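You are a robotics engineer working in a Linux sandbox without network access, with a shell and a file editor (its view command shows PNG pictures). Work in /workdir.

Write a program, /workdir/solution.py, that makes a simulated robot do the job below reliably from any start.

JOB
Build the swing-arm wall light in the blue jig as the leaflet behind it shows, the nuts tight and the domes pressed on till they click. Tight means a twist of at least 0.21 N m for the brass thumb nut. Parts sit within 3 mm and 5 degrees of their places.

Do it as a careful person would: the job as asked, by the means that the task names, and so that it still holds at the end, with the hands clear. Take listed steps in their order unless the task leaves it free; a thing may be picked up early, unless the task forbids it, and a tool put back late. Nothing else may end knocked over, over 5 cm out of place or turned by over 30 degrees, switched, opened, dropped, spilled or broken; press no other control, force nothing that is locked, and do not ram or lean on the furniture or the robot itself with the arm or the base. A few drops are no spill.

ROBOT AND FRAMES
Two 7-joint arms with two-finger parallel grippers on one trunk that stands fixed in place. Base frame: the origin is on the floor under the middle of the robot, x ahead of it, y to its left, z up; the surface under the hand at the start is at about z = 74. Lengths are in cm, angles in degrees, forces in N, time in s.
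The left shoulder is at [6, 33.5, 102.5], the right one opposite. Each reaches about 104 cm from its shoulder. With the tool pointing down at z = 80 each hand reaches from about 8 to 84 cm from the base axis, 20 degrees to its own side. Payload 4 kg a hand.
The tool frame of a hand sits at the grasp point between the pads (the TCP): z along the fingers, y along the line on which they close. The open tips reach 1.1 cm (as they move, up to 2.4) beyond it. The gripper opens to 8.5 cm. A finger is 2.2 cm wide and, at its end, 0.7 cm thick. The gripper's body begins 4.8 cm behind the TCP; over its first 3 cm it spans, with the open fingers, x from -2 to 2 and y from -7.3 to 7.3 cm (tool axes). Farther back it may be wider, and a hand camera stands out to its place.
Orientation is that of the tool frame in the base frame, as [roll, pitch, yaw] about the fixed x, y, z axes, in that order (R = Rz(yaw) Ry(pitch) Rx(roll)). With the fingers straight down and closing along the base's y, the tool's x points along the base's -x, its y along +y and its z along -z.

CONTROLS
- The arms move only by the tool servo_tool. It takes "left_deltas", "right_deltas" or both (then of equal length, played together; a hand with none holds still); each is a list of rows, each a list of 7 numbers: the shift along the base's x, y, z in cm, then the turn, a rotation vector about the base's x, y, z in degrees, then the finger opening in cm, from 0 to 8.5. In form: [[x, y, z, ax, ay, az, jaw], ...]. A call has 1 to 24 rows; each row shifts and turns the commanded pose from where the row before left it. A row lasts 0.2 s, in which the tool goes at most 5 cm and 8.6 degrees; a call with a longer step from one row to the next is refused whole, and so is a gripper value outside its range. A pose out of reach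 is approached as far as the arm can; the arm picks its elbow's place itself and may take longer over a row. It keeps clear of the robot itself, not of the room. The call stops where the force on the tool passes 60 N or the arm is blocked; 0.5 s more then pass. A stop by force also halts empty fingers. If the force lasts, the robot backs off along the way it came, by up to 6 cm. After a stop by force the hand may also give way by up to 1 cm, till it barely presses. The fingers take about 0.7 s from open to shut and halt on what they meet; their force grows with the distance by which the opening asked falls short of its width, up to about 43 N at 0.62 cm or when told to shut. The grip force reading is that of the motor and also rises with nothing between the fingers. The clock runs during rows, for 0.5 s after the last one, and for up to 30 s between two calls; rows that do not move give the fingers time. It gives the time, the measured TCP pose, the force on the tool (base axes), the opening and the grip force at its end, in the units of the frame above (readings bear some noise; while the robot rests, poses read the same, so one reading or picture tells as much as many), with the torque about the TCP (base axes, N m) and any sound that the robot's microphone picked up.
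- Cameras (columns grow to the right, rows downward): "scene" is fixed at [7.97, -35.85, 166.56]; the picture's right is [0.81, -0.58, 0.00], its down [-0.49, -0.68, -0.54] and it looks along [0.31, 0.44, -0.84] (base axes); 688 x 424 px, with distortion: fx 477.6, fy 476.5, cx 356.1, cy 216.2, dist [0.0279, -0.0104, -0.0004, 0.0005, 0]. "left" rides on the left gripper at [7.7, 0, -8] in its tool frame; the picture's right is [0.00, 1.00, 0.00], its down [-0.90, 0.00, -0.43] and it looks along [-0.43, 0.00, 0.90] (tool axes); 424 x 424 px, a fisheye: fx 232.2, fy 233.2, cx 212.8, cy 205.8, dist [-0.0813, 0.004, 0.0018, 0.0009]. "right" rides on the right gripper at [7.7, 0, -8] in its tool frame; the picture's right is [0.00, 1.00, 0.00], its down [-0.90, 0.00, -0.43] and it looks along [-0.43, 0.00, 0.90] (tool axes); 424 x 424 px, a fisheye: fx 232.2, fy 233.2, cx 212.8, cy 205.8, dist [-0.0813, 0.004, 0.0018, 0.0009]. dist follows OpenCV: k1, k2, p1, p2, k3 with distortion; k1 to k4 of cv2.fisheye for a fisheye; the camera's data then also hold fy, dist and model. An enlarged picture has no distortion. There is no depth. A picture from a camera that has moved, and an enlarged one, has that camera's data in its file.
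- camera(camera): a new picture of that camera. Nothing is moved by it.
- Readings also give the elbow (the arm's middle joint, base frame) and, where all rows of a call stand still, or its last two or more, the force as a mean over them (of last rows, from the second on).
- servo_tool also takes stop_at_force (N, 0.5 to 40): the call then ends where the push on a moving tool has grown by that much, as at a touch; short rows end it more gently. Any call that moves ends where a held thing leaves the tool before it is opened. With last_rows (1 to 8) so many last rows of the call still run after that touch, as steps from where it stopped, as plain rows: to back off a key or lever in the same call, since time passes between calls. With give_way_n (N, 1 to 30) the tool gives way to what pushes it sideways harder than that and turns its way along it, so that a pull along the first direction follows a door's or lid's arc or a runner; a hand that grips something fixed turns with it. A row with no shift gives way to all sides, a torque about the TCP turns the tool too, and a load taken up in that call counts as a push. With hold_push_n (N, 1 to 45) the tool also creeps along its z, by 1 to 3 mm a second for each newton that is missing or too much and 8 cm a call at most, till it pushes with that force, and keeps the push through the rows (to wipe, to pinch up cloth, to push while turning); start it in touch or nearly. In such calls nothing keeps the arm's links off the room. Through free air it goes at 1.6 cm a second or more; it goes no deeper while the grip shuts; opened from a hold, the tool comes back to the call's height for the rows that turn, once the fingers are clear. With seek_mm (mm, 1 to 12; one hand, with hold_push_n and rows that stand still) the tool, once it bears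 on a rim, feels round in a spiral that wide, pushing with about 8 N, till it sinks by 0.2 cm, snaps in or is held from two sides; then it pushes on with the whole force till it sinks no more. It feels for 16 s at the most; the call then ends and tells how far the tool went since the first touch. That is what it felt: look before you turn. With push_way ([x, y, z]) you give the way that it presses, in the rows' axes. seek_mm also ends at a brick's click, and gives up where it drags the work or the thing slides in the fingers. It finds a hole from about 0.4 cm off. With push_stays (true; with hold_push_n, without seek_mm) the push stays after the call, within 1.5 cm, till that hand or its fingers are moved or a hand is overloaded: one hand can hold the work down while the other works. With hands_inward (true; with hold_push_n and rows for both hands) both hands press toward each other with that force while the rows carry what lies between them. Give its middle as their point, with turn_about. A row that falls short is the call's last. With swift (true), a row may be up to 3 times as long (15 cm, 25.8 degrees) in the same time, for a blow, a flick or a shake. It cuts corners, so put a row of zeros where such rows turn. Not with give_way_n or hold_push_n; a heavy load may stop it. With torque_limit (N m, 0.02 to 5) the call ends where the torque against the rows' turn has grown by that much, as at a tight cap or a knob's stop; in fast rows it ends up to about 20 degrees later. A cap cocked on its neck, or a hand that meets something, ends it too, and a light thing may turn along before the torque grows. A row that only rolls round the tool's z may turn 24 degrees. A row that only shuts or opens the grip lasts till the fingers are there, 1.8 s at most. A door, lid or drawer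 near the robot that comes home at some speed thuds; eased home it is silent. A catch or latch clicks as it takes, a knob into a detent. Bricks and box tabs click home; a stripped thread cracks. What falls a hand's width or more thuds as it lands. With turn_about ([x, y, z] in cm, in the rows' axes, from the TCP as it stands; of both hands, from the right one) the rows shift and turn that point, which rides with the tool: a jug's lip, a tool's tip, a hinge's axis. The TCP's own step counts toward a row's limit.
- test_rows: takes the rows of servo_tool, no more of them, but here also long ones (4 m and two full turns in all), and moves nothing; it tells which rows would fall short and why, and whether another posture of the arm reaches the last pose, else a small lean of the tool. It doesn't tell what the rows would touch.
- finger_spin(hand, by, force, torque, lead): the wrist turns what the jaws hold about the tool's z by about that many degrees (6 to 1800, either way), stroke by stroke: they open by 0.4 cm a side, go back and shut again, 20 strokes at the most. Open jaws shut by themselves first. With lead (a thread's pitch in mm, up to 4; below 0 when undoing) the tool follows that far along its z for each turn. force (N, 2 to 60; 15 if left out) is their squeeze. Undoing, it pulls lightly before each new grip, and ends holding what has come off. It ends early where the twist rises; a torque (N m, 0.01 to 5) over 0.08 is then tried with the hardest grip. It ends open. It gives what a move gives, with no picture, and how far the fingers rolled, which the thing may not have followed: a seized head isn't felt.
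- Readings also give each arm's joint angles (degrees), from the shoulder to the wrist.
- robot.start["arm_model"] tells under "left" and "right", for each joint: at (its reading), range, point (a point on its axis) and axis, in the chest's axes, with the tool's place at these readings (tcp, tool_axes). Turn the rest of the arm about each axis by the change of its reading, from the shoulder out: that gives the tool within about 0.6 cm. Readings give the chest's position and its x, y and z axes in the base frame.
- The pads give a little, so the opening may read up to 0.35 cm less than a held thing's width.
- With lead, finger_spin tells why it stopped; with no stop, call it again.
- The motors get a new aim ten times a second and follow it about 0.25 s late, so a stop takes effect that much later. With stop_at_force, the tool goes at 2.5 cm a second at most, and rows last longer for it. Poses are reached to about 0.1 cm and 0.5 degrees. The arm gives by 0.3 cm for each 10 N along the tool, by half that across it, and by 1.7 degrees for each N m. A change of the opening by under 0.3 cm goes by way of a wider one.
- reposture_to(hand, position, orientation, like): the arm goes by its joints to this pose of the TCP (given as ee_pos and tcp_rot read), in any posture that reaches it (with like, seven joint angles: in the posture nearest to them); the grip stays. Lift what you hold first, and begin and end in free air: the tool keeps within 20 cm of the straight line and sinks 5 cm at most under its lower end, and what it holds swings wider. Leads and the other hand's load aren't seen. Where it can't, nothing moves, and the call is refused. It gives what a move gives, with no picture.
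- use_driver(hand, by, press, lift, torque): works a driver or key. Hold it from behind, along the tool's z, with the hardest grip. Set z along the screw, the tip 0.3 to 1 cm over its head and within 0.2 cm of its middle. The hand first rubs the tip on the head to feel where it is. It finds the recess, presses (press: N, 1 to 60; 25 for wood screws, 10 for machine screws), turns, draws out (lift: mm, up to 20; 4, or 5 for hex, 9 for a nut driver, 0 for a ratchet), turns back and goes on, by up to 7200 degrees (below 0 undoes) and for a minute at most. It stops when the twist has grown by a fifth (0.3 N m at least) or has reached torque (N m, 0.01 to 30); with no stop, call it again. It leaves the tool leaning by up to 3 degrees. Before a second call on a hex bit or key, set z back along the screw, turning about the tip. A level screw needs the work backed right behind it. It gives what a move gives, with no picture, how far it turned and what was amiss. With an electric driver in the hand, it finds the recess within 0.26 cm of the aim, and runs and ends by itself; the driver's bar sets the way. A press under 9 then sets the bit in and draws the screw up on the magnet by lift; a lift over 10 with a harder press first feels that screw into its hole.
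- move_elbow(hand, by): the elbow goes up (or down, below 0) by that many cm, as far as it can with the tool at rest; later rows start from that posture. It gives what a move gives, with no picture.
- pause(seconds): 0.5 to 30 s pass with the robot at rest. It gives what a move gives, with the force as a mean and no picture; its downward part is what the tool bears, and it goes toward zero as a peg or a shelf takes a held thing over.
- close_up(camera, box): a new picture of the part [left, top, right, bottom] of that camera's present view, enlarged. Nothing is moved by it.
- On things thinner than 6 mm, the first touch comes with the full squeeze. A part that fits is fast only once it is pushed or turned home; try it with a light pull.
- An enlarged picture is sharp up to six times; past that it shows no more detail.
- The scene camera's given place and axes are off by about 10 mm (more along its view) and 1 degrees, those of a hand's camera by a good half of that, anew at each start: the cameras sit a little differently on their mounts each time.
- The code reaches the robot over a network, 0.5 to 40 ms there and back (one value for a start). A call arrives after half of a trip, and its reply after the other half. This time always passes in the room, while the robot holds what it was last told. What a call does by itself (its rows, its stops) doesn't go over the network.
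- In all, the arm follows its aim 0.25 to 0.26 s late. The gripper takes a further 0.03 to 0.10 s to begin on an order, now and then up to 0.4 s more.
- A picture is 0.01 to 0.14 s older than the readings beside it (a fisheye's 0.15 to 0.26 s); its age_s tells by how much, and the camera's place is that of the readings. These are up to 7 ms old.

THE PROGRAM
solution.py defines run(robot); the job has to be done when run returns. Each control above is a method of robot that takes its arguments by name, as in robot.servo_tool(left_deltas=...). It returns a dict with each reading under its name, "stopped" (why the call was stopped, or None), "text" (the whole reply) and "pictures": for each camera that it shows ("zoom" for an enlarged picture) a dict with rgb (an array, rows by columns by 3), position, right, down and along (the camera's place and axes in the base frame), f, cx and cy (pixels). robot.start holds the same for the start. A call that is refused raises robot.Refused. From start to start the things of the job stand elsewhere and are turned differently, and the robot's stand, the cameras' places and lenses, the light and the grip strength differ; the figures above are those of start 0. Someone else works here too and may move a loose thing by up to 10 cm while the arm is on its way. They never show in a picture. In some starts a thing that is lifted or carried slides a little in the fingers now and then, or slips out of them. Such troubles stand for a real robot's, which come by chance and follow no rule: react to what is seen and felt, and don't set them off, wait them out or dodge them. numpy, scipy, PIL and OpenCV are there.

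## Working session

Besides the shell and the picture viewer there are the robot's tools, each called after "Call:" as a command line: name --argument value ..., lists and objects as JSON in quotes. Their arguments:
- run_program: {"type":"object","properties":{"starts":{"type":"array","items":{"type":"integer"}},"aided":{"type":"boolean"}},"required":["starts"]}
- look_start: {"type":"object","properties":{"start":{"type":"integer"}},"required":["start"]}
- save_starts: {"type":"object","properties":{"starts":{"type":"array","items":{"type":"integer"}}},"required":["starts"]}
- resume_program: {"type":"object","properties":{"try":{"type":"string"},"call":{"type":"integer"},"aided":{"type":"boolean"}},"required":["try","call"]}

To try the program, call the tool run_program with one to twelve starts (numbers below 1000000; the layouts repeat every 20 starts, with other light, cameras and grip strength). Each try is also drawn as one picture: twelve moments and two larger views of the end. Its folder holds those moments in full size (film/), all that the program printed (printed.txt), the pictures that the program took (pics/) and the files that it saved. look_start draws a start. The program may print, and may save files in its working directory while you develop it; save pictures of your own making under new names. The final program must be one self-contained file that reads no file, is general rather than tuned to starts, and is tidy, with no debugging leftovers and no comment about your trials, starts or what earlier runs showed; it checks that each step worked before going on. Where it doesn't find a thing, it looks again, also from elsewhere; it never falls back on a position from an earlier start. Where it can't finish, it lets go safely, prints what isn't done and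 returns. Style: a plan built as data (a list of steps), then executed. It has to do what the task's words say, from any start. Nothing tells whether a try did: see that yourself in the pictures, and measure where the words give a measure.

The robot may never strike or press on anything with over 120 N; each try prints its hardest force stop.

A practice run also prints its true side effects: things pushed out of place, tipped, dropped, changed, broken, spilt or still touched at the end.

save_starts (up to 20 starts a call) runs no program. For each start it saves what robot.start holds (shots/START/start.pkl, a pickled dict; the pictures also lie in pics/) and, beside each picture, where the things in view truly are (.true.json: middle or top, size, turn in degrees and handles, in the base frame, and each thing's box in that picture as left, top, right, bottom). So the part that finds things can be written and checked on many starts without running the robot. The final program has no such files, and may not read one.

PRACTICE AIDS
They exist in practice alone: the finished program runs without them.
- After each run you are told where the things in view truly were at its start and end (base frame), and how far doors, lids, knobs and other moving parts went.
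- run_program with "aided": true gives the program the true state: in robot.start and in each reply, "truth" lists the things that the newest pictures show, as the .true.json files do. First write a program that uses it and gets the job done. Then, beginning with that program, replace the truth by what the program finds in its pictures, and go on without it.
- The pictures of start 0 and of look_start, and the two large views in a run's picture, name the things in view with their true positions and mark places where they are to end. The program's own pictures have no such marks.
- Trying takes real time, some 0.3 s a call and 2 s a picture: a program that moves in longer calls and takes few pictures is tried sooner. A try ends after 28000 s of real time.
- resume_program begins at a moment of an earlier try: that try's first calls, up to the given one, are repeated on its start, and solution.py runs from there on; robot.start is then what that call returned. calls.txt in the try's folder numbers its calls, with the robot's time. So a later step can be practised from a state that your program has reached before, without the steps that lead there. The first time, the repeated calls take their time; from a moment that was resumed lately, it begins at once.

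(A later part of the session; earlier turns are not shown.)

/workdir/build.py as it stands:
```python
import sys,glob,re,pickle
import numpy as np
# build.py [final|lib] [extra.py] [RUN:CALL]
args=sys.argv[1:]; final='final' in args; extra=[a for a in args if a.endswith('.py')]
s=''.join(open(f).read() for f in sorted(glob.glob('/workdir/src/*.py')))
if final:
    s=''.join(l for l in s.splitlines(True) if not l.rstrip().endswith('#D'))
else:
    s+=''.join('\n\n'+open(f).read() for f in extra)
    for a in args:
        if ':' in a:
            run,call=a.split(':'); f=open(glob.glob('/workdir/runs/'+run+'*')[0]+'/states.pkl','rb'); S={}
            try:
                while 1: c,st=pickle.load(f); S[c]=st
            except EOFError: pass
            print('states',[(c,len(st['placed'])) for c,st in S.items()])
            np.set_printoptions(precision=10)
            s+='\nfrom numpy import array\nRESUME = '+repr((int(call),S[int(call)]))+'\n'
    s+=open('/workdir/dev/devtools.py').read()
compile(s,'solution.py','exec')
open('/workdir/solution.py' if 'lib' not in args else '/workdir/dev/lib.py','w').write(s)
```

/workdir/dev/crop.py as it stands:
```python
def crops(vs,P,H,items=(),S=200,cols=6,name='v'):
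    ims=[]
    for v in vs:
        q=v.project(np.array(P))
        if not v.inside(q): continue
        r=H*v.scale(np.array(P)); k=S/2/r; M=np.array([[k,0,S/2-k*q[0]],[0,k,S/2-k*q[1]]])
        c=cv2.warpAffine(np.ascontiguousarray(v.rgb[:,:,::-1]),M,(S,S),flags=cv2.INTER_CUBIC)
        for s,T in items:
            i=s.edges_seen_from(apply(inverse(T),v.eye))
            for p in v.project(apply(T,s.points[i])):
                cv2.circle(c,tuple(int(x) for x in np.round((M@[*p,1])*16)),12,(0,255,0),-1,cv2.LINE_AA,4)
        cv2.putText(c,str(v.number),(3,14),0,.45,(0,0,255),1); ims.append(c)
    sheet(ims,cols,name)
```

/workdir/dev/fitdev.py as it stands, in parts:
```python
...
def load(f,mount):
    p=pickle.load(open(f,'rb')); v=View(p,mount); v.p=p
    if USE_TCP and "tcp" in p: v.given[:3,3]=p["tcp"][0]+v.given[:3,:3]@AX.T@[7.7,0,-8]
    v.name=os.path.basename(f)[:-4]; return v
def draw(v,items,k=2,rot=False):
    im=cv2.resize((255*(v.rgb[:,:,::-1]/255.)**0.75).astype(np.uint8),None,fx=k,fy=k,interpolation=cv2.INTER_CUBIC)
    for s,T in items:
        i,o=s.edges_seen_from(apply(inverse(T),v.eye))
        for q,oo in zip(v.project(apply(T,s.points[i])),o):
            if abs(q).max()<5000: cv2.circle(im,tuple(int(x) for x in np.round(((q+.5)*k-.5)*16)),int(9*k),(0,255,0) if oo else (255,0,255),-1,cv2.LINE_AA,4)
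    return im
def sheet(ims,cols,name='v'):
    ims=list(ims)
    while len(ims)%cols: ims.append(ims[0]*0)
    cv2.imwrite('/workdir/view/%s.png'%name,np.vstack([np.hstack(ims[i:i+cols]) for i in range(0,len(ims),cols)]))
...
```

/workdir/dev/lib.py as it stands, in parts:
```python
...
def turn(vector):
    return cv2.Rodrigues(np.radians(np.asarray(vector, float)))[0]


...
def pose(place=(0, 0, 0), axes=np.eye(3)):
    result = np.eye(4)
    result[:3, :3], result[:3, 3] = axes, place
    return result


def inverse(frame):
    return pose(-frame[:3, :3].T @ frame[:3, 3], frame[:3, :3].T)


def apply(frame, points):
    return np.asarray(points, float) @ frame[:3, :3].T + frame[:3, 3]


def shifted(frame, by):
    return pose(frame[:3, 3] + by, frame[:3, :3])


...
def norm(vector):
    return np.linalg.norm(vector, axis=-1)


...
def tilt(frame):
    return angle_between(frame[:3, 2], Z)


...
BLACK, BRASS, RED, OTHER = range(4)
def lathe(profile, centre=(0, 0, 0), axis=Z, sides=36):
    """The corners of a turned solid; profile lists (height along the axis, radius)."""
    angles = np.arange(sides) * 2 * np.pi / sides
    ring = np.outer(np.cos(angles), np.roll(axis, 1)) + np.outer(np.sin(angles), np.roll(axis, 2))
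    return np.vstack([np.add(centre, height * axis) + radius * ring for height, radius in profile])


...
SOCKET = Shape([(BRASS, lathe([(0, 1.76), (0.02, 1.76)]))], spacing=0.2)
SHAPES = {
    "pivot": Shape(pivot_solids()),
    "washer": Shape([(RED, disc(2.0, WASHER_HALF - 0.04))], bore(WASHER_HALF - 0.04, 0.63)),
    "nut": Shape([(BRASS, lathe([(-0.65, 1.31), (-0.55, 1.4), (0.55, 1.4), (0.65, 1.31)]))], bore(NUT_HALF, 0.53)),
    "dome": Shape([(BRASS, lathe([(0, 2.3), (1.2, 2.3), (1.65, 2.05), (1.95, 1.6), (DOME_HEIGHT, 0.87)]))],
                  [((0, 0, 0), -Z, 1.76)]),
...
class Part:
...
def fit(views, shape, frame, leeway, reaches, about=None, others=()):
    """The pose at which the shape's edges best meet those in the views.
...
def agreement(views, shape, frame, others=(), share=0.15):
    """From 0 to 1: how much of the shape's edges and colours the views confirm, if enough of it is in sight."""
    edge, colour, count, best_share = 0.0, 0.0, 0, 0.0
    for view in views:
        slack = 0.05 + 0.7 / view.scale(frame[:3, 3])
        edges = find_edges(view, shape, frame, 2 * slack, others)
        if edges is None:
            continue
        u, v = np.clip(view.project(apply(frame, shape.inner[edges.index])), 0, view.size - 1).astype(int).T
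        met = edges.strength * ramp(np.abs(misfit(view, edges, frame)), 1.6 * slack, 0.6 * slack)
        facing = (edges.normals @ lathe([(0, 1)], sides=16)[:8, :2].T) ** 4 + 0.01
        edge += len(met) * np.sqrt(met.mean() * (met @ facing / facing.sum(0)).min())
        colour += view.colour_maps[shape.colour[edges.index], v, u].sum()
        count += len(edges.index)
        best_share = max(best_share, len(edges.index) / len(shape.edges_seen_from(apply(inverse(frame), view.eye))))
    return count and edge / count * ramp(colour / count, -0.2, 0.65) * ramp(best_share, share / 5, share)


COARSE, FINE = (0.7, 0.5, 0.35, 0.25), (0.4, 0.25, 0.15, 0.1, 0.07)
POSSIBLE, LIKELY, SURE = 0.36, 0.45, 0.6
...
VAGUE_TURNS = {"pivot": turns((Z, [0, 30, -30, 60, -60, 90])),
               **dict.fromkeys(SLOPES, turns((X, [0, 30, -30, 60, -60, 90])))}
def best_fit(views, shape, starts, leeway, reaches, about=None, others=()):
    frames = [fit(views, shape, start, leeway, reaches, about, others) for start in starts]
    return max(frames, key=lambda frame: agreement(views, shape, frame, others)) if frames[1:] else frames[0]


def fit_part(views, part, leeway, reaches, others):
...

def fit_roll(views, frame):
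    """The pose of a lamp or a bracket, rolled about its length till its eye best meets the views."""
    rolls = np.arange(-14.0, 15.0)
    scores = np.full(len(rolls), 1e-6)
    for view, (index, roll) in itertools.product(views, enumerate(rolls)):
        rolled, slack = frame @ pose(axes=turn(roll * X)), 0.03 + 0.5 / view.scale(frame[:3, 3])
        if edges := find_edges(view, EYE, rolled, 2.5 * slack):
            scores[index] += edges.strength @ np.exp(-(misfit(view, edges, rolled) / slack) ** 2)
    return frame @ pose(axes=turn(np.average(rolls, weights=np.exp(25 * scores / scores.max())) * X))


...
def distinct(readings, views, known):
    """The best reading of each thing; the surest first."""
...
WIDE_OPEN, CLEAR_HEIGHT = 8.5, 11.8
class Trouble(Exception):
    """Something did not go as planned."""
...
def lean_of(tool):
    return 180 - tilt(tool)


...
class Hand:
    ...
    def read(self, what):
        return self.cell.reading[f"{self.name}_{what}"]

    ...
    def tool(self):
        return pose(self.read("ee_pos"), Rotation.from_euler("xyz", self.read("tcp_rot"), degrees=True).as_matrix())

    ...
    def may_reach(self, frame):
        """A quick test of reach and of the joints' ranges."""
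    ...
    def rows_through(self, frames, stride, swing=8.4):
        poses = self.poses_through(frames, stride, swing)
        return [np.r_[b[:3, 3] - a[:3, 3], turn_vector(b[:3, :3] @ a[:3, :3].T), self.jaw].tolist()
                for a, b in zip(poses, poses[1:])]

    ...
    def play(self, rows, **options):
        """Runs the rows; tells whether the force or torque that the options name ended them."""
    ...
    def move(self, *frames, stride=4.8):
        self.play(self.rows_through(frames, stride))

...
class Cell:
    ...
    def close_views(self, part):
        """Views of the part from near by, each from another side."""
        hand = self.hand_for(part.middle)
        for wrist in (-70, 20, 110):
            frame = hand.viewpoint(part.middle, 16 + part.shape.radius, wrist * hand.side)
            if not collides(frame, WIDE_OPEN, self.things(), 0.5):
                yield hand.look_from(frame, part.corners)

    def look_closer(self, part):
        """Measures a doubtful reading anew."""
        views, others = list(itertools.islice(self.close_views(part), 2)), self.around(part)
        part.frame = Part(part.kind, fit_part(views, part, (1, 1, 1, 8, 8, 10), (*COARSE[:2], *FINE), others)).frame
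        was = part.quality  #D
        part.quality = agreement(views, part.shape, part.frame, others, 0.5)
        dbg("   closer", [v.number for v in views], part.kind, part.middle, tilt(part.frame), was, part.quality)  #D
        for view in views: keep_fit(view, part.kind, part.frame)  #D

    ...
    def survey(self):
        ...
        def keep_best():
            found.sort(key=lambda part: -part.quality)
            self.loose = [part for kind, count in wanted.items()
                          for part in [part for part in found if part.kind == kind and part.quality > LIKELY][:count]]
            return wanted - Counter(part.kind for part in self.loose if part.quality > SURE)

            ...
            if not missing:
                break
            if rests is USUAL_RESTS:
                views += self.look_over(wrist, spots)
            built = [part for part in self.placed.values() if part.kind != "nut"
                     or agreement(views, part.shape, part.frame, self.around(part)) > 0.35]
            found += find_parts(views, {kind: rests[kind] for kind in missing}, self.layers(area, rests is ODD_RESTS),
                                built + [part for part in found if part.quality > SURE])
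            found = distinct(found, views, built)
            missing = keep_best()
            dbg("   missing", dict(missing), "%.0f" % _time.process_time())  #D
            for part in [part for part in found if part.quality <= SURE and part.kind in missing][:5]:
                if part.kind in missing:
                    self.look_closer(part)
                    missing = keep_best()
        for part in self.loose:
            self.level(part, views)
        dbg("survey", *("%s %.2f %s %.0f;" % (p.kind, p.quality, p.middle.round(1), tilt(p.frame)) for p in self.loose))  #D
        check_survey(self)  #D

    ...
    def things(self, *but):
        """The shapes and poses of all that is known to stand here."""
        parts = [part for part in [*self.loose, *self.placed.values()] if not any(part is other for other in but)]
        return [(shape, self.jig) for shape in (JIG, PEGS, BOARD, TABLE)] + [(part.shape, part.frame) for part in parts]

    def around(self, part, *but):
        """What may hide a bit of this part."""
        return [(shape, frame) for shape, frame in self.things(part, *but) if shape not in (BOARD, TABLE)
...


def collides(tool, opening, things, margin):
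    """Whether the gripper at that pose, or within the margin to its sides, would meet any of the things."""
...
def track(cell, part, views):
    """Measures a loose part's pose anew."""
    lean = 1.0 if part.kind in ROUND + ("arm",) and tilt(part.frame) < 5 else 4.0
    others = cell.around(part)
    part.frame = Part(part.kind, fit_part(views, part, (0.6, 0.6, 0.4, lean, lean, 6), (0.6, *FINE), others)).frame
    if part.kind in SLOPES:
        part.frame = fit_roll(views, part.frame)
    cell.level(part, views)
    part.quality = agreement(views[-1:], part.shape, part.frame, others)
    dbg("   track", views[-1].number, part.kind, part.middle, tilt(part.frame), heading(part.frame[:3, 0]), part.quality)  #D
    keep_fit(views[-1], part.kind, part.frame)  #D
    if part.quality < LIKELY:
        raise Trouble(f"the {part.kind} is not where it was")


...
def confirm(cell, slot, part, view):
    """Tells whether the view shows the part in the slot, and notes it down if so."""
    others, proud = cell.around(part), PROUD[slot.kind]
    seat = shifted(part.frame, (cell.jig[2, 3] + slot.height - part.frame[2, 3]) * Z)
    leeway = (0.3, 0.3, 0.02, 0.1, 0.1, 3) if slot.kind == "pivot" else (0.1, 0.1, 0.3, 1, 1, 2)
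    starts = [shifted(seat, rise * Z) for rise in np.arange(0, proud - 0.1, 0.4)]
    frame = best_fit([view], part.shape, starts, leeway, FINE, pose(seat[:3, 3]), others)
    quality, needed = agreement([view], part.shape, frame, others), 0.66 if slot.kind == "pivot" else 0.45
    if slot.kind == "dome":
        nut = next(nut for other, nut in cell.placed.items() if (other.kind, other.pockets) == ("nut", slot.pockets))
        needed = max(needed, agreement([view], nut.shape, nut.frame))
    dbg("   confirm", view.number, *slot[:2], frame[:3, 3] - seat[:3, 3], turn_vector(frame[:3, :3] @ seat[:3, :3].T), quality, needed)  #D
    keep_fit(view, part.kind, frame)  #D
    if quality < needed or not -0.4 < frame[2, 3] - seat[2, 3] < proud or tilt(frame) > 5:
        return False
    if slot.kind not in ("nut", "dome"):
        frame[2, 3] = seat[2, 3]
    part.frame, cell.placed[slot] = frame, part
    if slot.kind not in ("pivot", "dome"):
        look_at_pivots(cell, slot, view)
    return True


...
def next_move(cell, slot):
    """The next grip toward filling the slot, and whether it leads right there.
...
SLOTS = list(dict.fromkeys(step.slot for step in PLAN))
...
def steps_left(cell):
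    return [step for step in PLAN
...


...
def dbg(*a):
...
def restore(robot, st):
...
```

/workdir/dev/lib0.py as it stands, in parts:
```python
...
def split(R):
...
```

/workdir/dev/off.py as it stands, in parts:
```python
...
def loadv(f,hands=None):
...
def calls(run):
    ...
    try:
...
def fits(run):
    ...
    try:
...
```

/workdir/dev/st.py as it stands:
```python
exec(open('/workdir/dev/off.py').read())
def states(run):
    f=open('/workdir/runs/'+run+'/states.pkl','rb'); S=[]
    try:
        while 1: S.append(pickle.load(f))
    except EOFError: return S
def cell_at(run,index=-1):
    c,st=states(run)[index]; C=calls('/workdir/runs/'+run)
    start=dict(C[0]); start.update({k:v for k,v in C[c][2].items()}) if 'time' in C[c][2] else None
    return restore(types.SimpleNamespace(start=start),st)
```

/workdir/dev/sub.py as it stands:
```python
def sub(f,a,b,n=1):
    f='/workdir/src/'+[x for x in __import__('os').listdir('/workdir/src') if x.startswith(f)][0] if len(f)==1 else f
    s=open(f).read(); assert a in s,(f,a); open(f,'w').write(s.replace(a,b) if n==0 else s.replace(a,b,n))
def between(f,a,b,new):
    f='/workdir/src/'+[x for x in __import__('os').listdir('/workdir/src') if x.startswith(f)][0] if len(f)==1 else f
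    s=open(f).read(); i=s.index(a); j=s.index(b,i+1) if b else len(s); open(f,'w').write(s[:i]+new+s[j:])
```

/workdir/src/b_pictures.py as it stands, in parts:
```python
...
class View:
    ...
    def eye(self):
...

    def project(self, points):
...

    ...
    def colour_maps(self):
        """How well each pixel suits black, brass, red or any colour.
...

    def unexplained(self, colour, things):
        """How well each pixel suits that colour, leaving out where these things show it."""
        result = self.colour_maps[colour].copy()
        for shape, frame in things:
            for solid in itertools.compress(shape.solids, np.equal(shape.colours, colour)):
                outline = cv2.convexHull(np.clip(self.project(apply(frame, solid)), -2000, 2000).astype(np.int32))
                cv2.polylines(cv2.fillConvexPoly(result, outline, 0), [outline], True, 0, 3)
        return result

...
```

View /workdir/view/v.png

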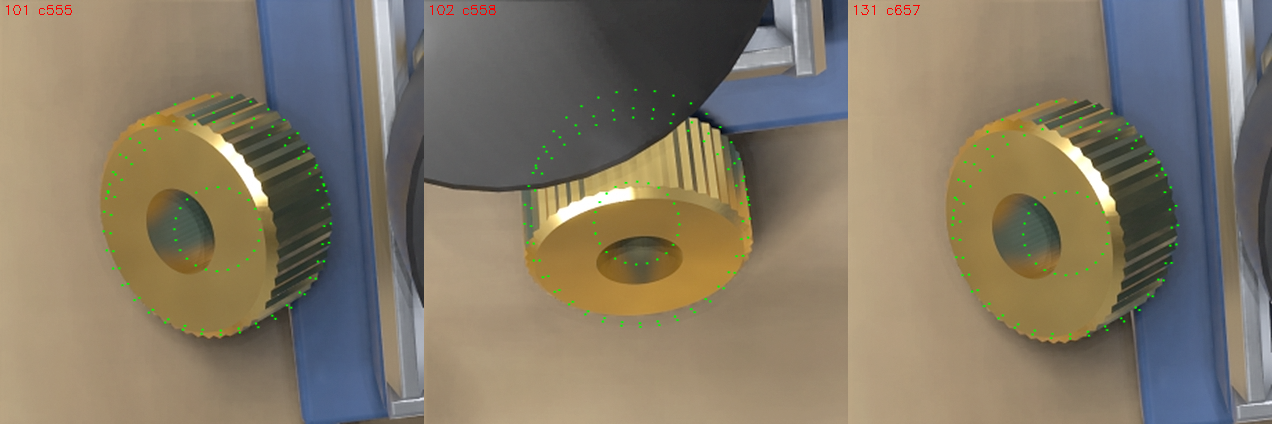

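```bash
cd /workdir && cat runs/02[169]*/log.txt | grep " track " | sed 's/\[[^]]*\]//g' | awk '{print $3,$NF,$4}' | python3 -c "
import sys,numpy as np,collections
D=collections.defaultdict(list)
for l in sys.stdin: k,q,t=l.split(); D[k].append(float(q))
for k,v in D.items(): print(k,len(v),np.percentile(v,[0,2,5,10,25,50]).round(2))"; grep -H " track " runs/02[169]*/log.txt | awk '$NF<0.7' | cut -c6-130; F='settled|gripped|stroke |pivot [0-9]|short:'; grep -v -E "$F" runs/029_start45/log.txt | cut -c1-150 | grep -A30 "DROPPED dome" | grep -v -E "held|confirm"
```

```text
nut 252 [0.   0.55 0.74 0.79 0.83 0.88]
dome 234 [0.   0.79 0.87 0.9  0.94 0.97]
pivot 254 [0.   0.08 0.75 0.83 0.87 0.91]
arm 136 [0.09 0.89 0.91 0.92 0.93 0.94]
lamp 92 [0.62 0.79 0.84 0.85 0.86 0.89]
washer 210 [0.75 0.83 0.85 0.87 0.93 0.96]
bracket 82 [0.76 0.78 0.8  0.82 0.87 0.9 ]
021_start19/log.txt:[343 447s]    track 60 nut [31.67 -6.67 75.94] 0.000 0.620 0.004
021_start26/log.txt:[100 156s]    track 24 pivot [38.89 14.12 78.39] 0.000 167.475 0.009
021_start3/log.txt:[574 854s]    track 84 nut [48.55  6.55 75.88] 0.000 -0.198 0.680
021_start3/log.txt:[693 1008s]    track 103 nut [ 41.68 -16.71  75.88] 0.000 1.394 0.659
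021_start32/log.txt:[341 434s]    track 61 nut [41.64 -9.03 76.06] 0.000 -0.508 0.000
021_start4/log.txt:[97 146s]    track 24 pivot [28.79 35.49 78.3 ] 0.000 66.708 0.022
026_start0/log.txt:[835 1302s]    track 130 dome [43.45  5.61 76.31] 0.000 -7.918 0.000
026_start25/log.txt:[983 1435s]    track 187 nut [ 37.34 -14.71  75.85] 0.000 -3.229 0.000
026_start28/log.txt:[70 120s]    track 20 pivot [43.7   8.44 78.42] 0.000 0.147 0.082
026_start29/log.txt:[301 511s]    track 82 pivot [ 59.3  -10.25  84.63] 18.727 -145.962 0.113
026_start29/log.txt:[385 673s]    track 108 pivot [ 57.91 -21.79  83.75] 21.695 -13.831 0.147
026_start29/log.txt:[467 826s]    track 134 pivot [ 58.99 -10.6   85.03] 20.688 -126.640 0.064
026_start29/log.txt:[551 988s]    track 160 pivot [ 59.8  -23.79  77.87] 28.572 -1.258 0.304
026_start3/log.txt:[498 702s]    track 87 nut [ 41.72 -24.    75.94] 0.000 -1.859 0.000
026_start37/log.txt:[222 363s]    track 56 pivot [47.37 27.66 79.44] 41.071 -159.714 0.642
026_start41/log.txt:[755 1176s]    track 158 arm [ 40.33 -21.93  76.11] 0.000 0.292 0.086
029_start29/log.txt:[96 149s]    track 24 pivot [33.7 13.  78.4] 0.001 0.632 0.059
029_start29/log.txt:[226 334s]    track 50 lamp [ 43.54 -48.78  76.44] 12.471 137.003 0.619
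029_start29/log.txt:[681 1041s]    track 121 nut [ 26.72 -23.97  75.94] 0.000 -0.956 0.672
029_start29/log.txt:[684 1043s]    track 122 nut [ 26.71 -23.97  75.94] 0.000 -0.967 0.622
029_start42/log.txt:[550 836s]    track 96 nut [26.69 -4.39 75.95] 0.000 0.946 0.000
029_start44/log.txt:[926 1383s]    track 178 nut [ 27.56 -20.81  75.89] 0.000 -0.093 0.551
029_start45/log.txt:[93 146s]    track 24 pivot [43.68 20.73 78.39] 0.000 -0.054 0.000
029_start45/log.txt:[955 1476s]    track 170 dome [45.91  8.41 77.26] 1.309 -7.853 0.669
029_start45/log.txt:[958 1478s]    track 171 dome [45.9   8.42 77.22] 1.323 -7.659 0.343
[903 1418s] DROPPED dome at [ 2.55  1.84 14.87]
[910 1423s] TROUBLE put on the dome (middle) the dome cannot be made out in the fingers
[911 1423s] PUT DOWN dome [41.52  5.53 76.38] tilt 0
[912 1428s] TROUBLE put on the dome (middle) the dome has slipped out of the fingers
[949 1469s]    missing {} 185
[949 1469s] survey dome 0.72 [45.9  8.4 77.2] 1;
[949 1469s]    vs truth: dome off [-0.1  0.   0.7] q0.72;
[952 1472s] PICK dome left [45.87  8.41 77.24] 3.020 6.600 (0, 0, 0.6) 180.000 [ 0. -0.  0.] lean 1
[955 1476s]    track 170 dome [45.91  8.41 77.26] 1.309 -7.853 0.669
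[958 1478s]    track 171 dome [45.9   8.42 77.22] 1.323 -7.659 0.343
[958 1478s] TROUBLE put on the dome (middle) the dome is not where it was
[995 1523s]    missing {'dome': 1} 187
[1003 1535s]    closer [183, 184] dome [45.94  8.47 76.28] 166.694 0.553 0.851
[1003 1535s] survey dome 0.85 [45.9  8.5 76.3] 167;
[1003 1535s]    vs truth:
[1004 1535s] PICK dome left [45.94  8.47 76.28] 7.762 6.600 (0, 0, 0.6) -150.000 [ 0. -0.  0.] lean 13
[1007 1538s]    track 185 dome [45.92  8.49 76.33] 163.172 -10.143 0.973
[1010 1541s]    track 186 dome [45.96  8.45 76.51] 161.612 -10.420 0.926
[1015 1548s] HAND OVER dome left -48.166 -40.838
[1022 1561s]    elbow left 31.810 10.350 -> [29.97 15.55 25.07]
[1044 1586s] PUT DOWN dome [39.52 -6.47 76.38] tilt 0
```

```bash
cd /workdir && export OMP_NUM_THREADS=1 OPENBLAS_NUM_THREADS=1; cat > /tmp/e.py <<'E'
exec(open('/workdir/dev/sub.py').read())
sub('c','''def fit_roll(''','''def refit(views, part, leeway, reaches, others):
    """Measures the part anew; where the views confirm that poorly, it is also tried at quite other tilts."""
    middle, frame = pose(part.middle), fit_part(views, part, leeway, reaches, others)
    quality = agreement(views, part.shape, frame, others)
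    if quality < 0.72:
        starts = [middle @ pose(axes=turn(angle * way)) @ inverse(middle) @ part.frame
                  for angle in (25, 50, 80, 120, 155) for way in lathe([(0, 1)], sides=8)]
        tilted = best_fit(views, part.shape, starts, (1, 1, 1, 15, 15, 15), (*COARSE, *FINE), others=others)
        if agreement(views, part.shape, tilted, others) > max(quality + 0.15, SURE):
            frame = tilted
    part.frame = Part(part.kind, frame).frame


def fit_roll(''')
sub('g','''    part.frame = Part(part.kind, fit_part(views, part, (0.6, 0.6, 0.4, lean, lean, 6), (0.6, *FINE), others)).frame
''','''    refit(views, part, (0.6, 0.6, 0.4, lean, lean, 6), (0.6, *FINE), others)
''')
sub('e','''        part.frame = Part(part.kind, fit_part(views, part, (1, 1, 1, 8, 8, 10), (*COARSE[:2], *FINE), others)).frame
''','''        refit(views, part, (1, 1, 1, 8, 8, 10), (*COARSE[:2], *FINE), others)
''')
sub('e','if not collides(frame, WIDE_OPEN, self.things(), 0.5):','if hand.may_reach(frame) and not collides(frame, WIDE_OPEN, self.things(), 0.5):')
between('e','''            found = distinct(found, views, built)''','''        for part in self.loose:\n            self.level''','''            found = distinct(found, views, built)
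            missing = keep_best()
            dbg("   missing", dict(missing), "%.0f" % _time.process_time())  #D
            doubtful = [part for part in found if part.quality <= SURE and part.kind in missing][:8]
            found = [part for part in found if part.quality > SURE] + doubtful
            for part in doubtful:
                if part.kind in missing:
                    self.look_closer(part)
                    missing = keep_best()
''')
between('g','''    if slot.kind == "dome":
        nut = next(''','''    dbg("   confirm"''','''    if slot.kind == "dome":
        # The eye under a bare nut has much the same outline, but it is black.
        quality *= view.suits(BRASS, apply(frame, lathe([(1.7, 1.9)])))
''')
sub('b','''    def unexplained(self''','''    def suits(self, colours, points):
        """How well, on the whole, these points show those colours."""
        u, v = np.clip(self.project(points), 0, self.size - 1).astype(int).T
        return self.colour_maps[colours, v, u].mean()

    def unexplained(self''')
sub('c','''        u, v = np.clip(view.project(apply(frame, shape.inner[edges.index])), 0, view.size - 1).astype(int).T
''','')
sub('c','colour += view.colour_maps[shape.colour[edges.index], v, u].sum()','colour += len(met) * view.suits(shape.colour[edges.index], apply(frame, shape.inner[edges.index]))')
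sub('g','0.66 if slot.kind == "pivot" else 0.45','0.66 if slot.kind == "pivot" else LIKELY')
E
python3 /tmp/e.py; python3 build.py lib; cat > /tmp/a.py <<'E'
exec(open('/workdir/dev/ep.py').read())
def case(run,nums,leeway):
    r='/workdir/runs/'+run; vs=[loadv(r+'/v/%03d.pkl'%n) for n in nums]; _,kind,T=[f for f in fits(r) if f[0]==nums[-1]][-1]
    st=[s for c,s in states(run) if c>=vs[-1].d['call']][0]; cell=restore(types.SimpleNamespace(start=dict(calls(r)[0])),st)
    p=Part(kind,T); cell.loose=[q for q in cell.loose if norm(q.middle-p.middle)>1.5]; o=cell.around(p); q0=agreement(vs,p.shape,T,o); t=_time.time()
    refit(vs,p,leeway,(0.6,*FINE),o); print(run,nums,kind,'%.2f t%.0f -> %.2f t%.0f'%(q0,tilt(T),agreement(vs,p.shape,p.frame,o),tilt(p.frame)),p.middle,'%.1fs'%(_time.time()-t))
    return cell,p,vs
L=(.6,.6,.4,1,1,6)
for run,n in (('021_start3',[84]),('021_start3',[103]),('029_start29',[121]),('029_start29',[121,122]),('029_start44',[178]),('029_start45',[170]),('029_start29',[50]),('026_start37',[56]),('029_start42',[96]),('029_start45',[24]),('026_start0',[130]),('026_start41',[158])): case(run,n,L)
cell,p,vs=case('029_start3',[101,102],(1,1,1,8,8,10)); sheet([draw(v,[(p.shape,p.frame)]) for v in vs],2)
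cell=cell_at('029_start3',-1); cell.loose=[q for q in cell.loose if q.kind!='nut']+[p]; p.quality=.8
t=_time.time(); c,d=next_move(cell,steps_left(cell)[0].slot); print(c.part.kind,d,c.hand.name,c.site.width,lean_of(c.part.frame@c.grip),lean_of(c.grip),tilt(c.target),c.opening,_time.time()-t)
E
python3 /tmp/a.py
```

```text
021_start3 [84] nut 0.68 t0 -> 0.69 t0 [48.54  6.55 75.85] 1.6s
021_start3 [103] nut 0.82 t0 -> 0.85 t0 [ 41.69 -16.71  75.85] 0.0s
029_start29 [121] nut 0.67 t0 -> 0.67 t0 [ 26.72 -23.98  75.95] 1.4s
029_start29 [121, 122] nut 0.64 t0 -> 0.64 t0 [ 26.71 -23.97  75.94] 2.9s
029_start44 [178] nut 0.55 t0 -> 0.55 t0 [ 27.56 -20.81  75.88] 1.3s
029_start45 [170] dome 0.67 t1 -> 0.98 t23 [45.71  8.35 77.45] 1.3s
029_start29 [50] lamp 0.62 t12 -> 0.88 t13 [ 43.5  -48.74  76.52] 0.2s
026_start37 [56] pivot 0.64 t41 -> 0.65 t41 [47.37 27.65 79.38] 1.7s
029_start42 [96] nut 0.00 t0 -> 0.00 t0 [26.68 -4.39 75.95] 1.3s
029_start45 [24] pivot 0.00 t0 -> 0.00 t0 [43.69 20.73 78.39] 1.5s
026_start0 [130] dome 0.00 t0 -> 0.00 t0 [43.45  5.61 76.31] 1.2s
026_start41 [158] arm 0.09 t0 -> 0.09 t0 [ 40.39 -21.86  76.23] 2.8s
029_start3 [101, 102] nut 0.44 t2 -> 0.91 t38 [ 52.2  -23.3   76.58] 3.1s
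nut True right 2.8 38.330062681966695 0.0 0.0 4.8 0.18676996231079102
```

View /workdir/view/v.png

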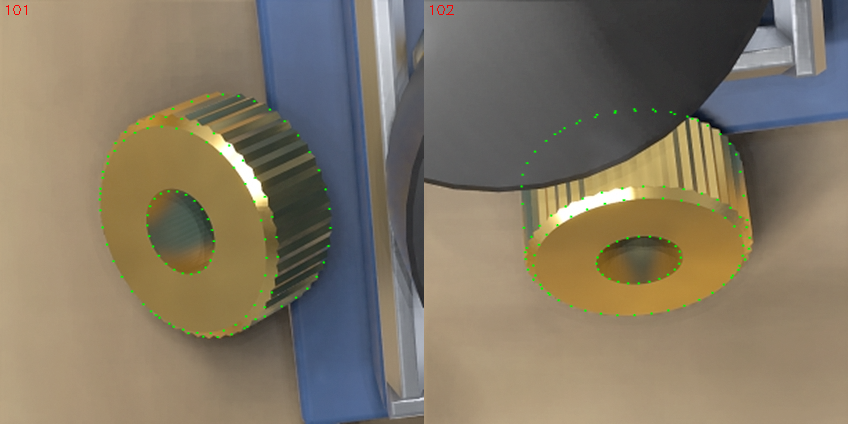

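```bash
cd /workdir && export OMP_NUM_THREADS=1 OPENBLAS_NUM_THREADS=1; cat > /tmp/e.py <<'E'
exec(open('/workdir/dev/sub.py').read())
between('c','def best_fit(','def refit(','''def on_its_back(views, shape, frame, others):
    """From above, only its socket tells a dome on its back from an upright one."""
    return shape is SHAPES["dome"] and frame[2, 2] < 0 and agreement(views, SOCKET, frame, others) > SURE


def best_fit(views, shape, starts, leeway, reaches, about=None, others=()):
    frames = [fit(views, shape, start, leeway, reaches, about, others) for start in starts]
    if len(frames) == 1:
        return frames[0]
    return max(frames, key=lambda frame: on_its_back(views, shape, frame, others)
               + agreement(views, shape, frame, others))


def fit_part(views, part, leeway, reaches, others):
    starts = [part.frame @ pose(axes=axes) for axes in VAGUE_TURNS.get(part.kind, [np.eye(3)])]
    frame = best_fit(views, part.shape, starts, leeway, reaches, others=others)
    if part.kind == "dome" and frame[2, 2] > 0:
        flipped = fit(views, part.shape, frame @ pose(1.2 * Z, turn(180 * X)), leeway, FINE, others=others)
        return flipped if on_its_back(views, part.shape, flipped, others) else frame
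    return frame


''')
E
python3 /tmp/e.py; python3 build.py lib; python3 - <<'E'
s=open('/tmp/a.py').read(); s=s[:s.index('for run,n in')]+'''
case('029_start45',[170],L); case('029_start45',[170,171],L)
# upright domes must stay upright even when the restarts are forced
import re
n=0
for run in ('029_start46','029_start42','029_start44','029_start100','029_start107','021_start19','021_start26','021_start33'):
    r='/workdir/runs/'+run; F=fits(r); out=[]
    for l in open(r+'/log.txt'):
        m=re.search(r'track (\\d+) dome',l)
        if m:
            v=loadv(r+'/v/%03d.pkl'%int(m[1])); T=[T for k,kind,T in F if k==int(m[1])][-1]; p=Part('dome',T); middle=pose(p.middle)
            starts=[T]+[middle@pose(axes=turn(a*w))@inverse(middle)@T for a in(120,155) for w in lathe([(0,1)],sides=8)]
            fr=[fit([v],p.shape,s,(1,1,1,15,15,15),(*COARSE,*FINE)) for s in starts]
            out.append(round(max(agreement([v],SOCKET,f) if f[2,2]<0 else 0 for f in fr),2))
    print(run,np.array(out))
'''
open('/tmp/b.py','w').write(s)
E
python3 /tmp/b.py
```

```text
029_start45 [170] dome 0.67 t1 -> 0.97 t161 [45.99  8.44 76.54] 1.2s
029_start45 [170, 171] dome 0.51 t1 -> 0.95 t161 [46.01  8.45 76.61] 2.5s
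029_start46 [0.54 0.52 0.65 0.5  0.72 0.57 0.57 0.57]
029_start42 [0.47 0.56 0.77 0.6  0.74 0.52]
029_start44 [0.78 0.56 0.66 0.48 0.68 0.72 0.53 0.54]
029_start100 [0.4  0.47 0.73 0.59 0.73 0.55]
029_start107 [0.58 0.53 0.67 0.57 0.69 0.53]
021_start19 [0.47 0.58 0.6  0.52 0.62 0.53]
021_start26 [0.67 0.54 0.62 0.55 0.51 0.53]
021_start33 [0.68 0.48 0.64 0.51 0.68 0.59]
```

```bash
cd /workdir && export OMP_NUM_THREADS=1 OPENBLAS_NUM_THREADS=1; cat > /tmp/e.py <<'E'
exec(open('/workdir/dev/sub.py').read())
sub('c','''key=lambda frame: on_its_back(views, shape, frame, others)
               + agreement(views, shape, frame, others))''','''key=lambda frame: agreement(views, shape, frame, others)
               + 0.15 * on_its_back(views, shape, frame, others))''')
sub('c','''    return shape is SHAPES["dome"] and frame[2, 2] < 0 and agreement(views, SOCKET, frame, others) > SURE''','''    return shape is SHAPES["dome"] and frame[2, 2] < 0 and agreement(views, SOCKET, frame, others) > SURE''')
E
python3 /tmp/e.py; python3 build.py lib; python3 - <<'E'
s=open('/tmp/b.py').read(); s=s[:s.index("            starts=[T]")]+'''            a=agreement([v],p.shape,T); fl=fit([v],p.shape,T@pose(1.2*Z,turn(180*X)),L,FINE)
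            out.append((a,agreement([v],SOCKET,fl),agreement([v],p.shape,fl)))
    out=np.array(out); print(run,'upright',out[:,0].min().round(2),'socket',out[:,1],'flipped',out[:,2].max().round(2))
'''
open('/tmp/b.py','w').write(s)
E
python3 /tmp/b.py
```

```text
029_start45 [170] dome 0.67 t1 -> 0.97 t161 [45.99  8.44 76.54] 1.2s
029_start45 [170, 171] dome 0.51 t1 -> 0.95 t161 [46.01  8.45 76.61] 2.2s
029_start46 upright 0.83 socket [0.2  0.2  0.29 0.18 0.21 0.24 0.12 0.11] flipped 0.66
029_start42 upright 0.93 socket [0.18 0.09 0.32 0.19 0.15 0.19] flipped 0.69
029_start44 upright 0.92 socket [0.14 0.24 0.22 0.13 0.16 0.27 0.22 0.14] flipped 0.65
029_start100 upright 0.93 socket [0.18 0.23 0.23 0.21 0.22 0.17] flipped 0.63
029_start107 upright 0.84 socket [0.19 0.18 0.2  0.1  0.22 0.12] flipped 0.62
021_start19 upright 0.81 socket [0.2  0.16 0.27 0.16 0.34 0.22] flipped 0.62
021_start26 upright 0.93 socket [0.11 0.11 0.22 0.2  0.17 0.2 ] flipped 0.65
021_start33 upright 0.96 socket [0.16 0.13 0.18 0.15 0.12 0.13] flipped 0.62
```

```bash
cd /workdir && cat > dev/x_drop.py <<'E'
DROP_KINDS = ["pivot", "arm", "lamp", "washer", "bracket", "nut", "dome"]
_insert, _travel, _lower, _DROP = insert, Hand.travel, lower, {}
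def insert(cell, hand, slot):
    if "rng" not in _DROP:
        p = np.array(cell.hands[0].lens["position"])
        rng = _DROP["rng"] = np.random.default_rng(int(abs(p @ [100, 1000, 10])) + int(cell.jig[2, 3] * 1e4) % 97)
        _DROP["slots"] = [rng.choice([i for i, s in enumerate(SLOTS) if s.kind == k]) for k in rng.choice(DROP_KINDS, 4, replace=False)]
        dbg("DROPS planned", [SLOTS[i][:2] for i in _DROP["slots"]])
    if SLOTS.index(slot) in _DROP["slots"]:
        _DROP["slots"].remove(SLOTS.index(slot)); _DROP["late" if _DROP["rng"].random() < 0.35 else "now"] = True
    return _insert(cell, hand, slot)
def _lose(hand, rows):
    load, hand.load = hand.load, None
    try: hand.play(rows)
    except Trouble as why: dbg("   (drop)", why)
    dbg("DROPPED", load.kind, "at", apply(inverse(hand.cell.jig), hand.tool[:3, 3]))
    raise Trouble(f"the {load.kind} was dropped on purpose")
def lower(hand, seat, force=6):
    if not _DROP.pop("late", False):
        return _lower(hand, seat, force)
    rng = _DROP["rng"]
    hand.move(shifted(hand.aim, [*rng.normal(0, 0.35, 2), rng.uniform(0, 1.5)]))
    dbg("LATE")
    _lose(hand, [[0, 0, 0.2, 0, 0, 0, min(hand.read("opening") + 1.0, 8.5)]] * 4)
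def travel(self, goal):
    if not (self.load and _DROP.pop("now", False)):
        return _travel(self, goal)
    frames = []
    self.move = lambda *f, stride=0: frames.extend(f)
    _travel(self, goal); del self.move
    rows = self.rows_through(frames, 3.5)
    k = max(int(len(rows) * _DROP["rng"].uniform(0.05, 1.0)), 1)
    wide = min(self.read("opening") + 1.0, 8.5)
    _lose(self, rows[:k] + [r[:6] + [wide] for r in (rows[k:] + [[0.0] * 7] * 4)[:4]])
Hand.travel = travel
E
python3 build.py final && python3 dev/lint.py; python3 build.py dev/x_drop.py; free -m | head -2
```

```text
undefined []
unused []
long []
               total        used        free      shared  buff/cache   available
Mem:            3984         404        3066          13         759        3580
```

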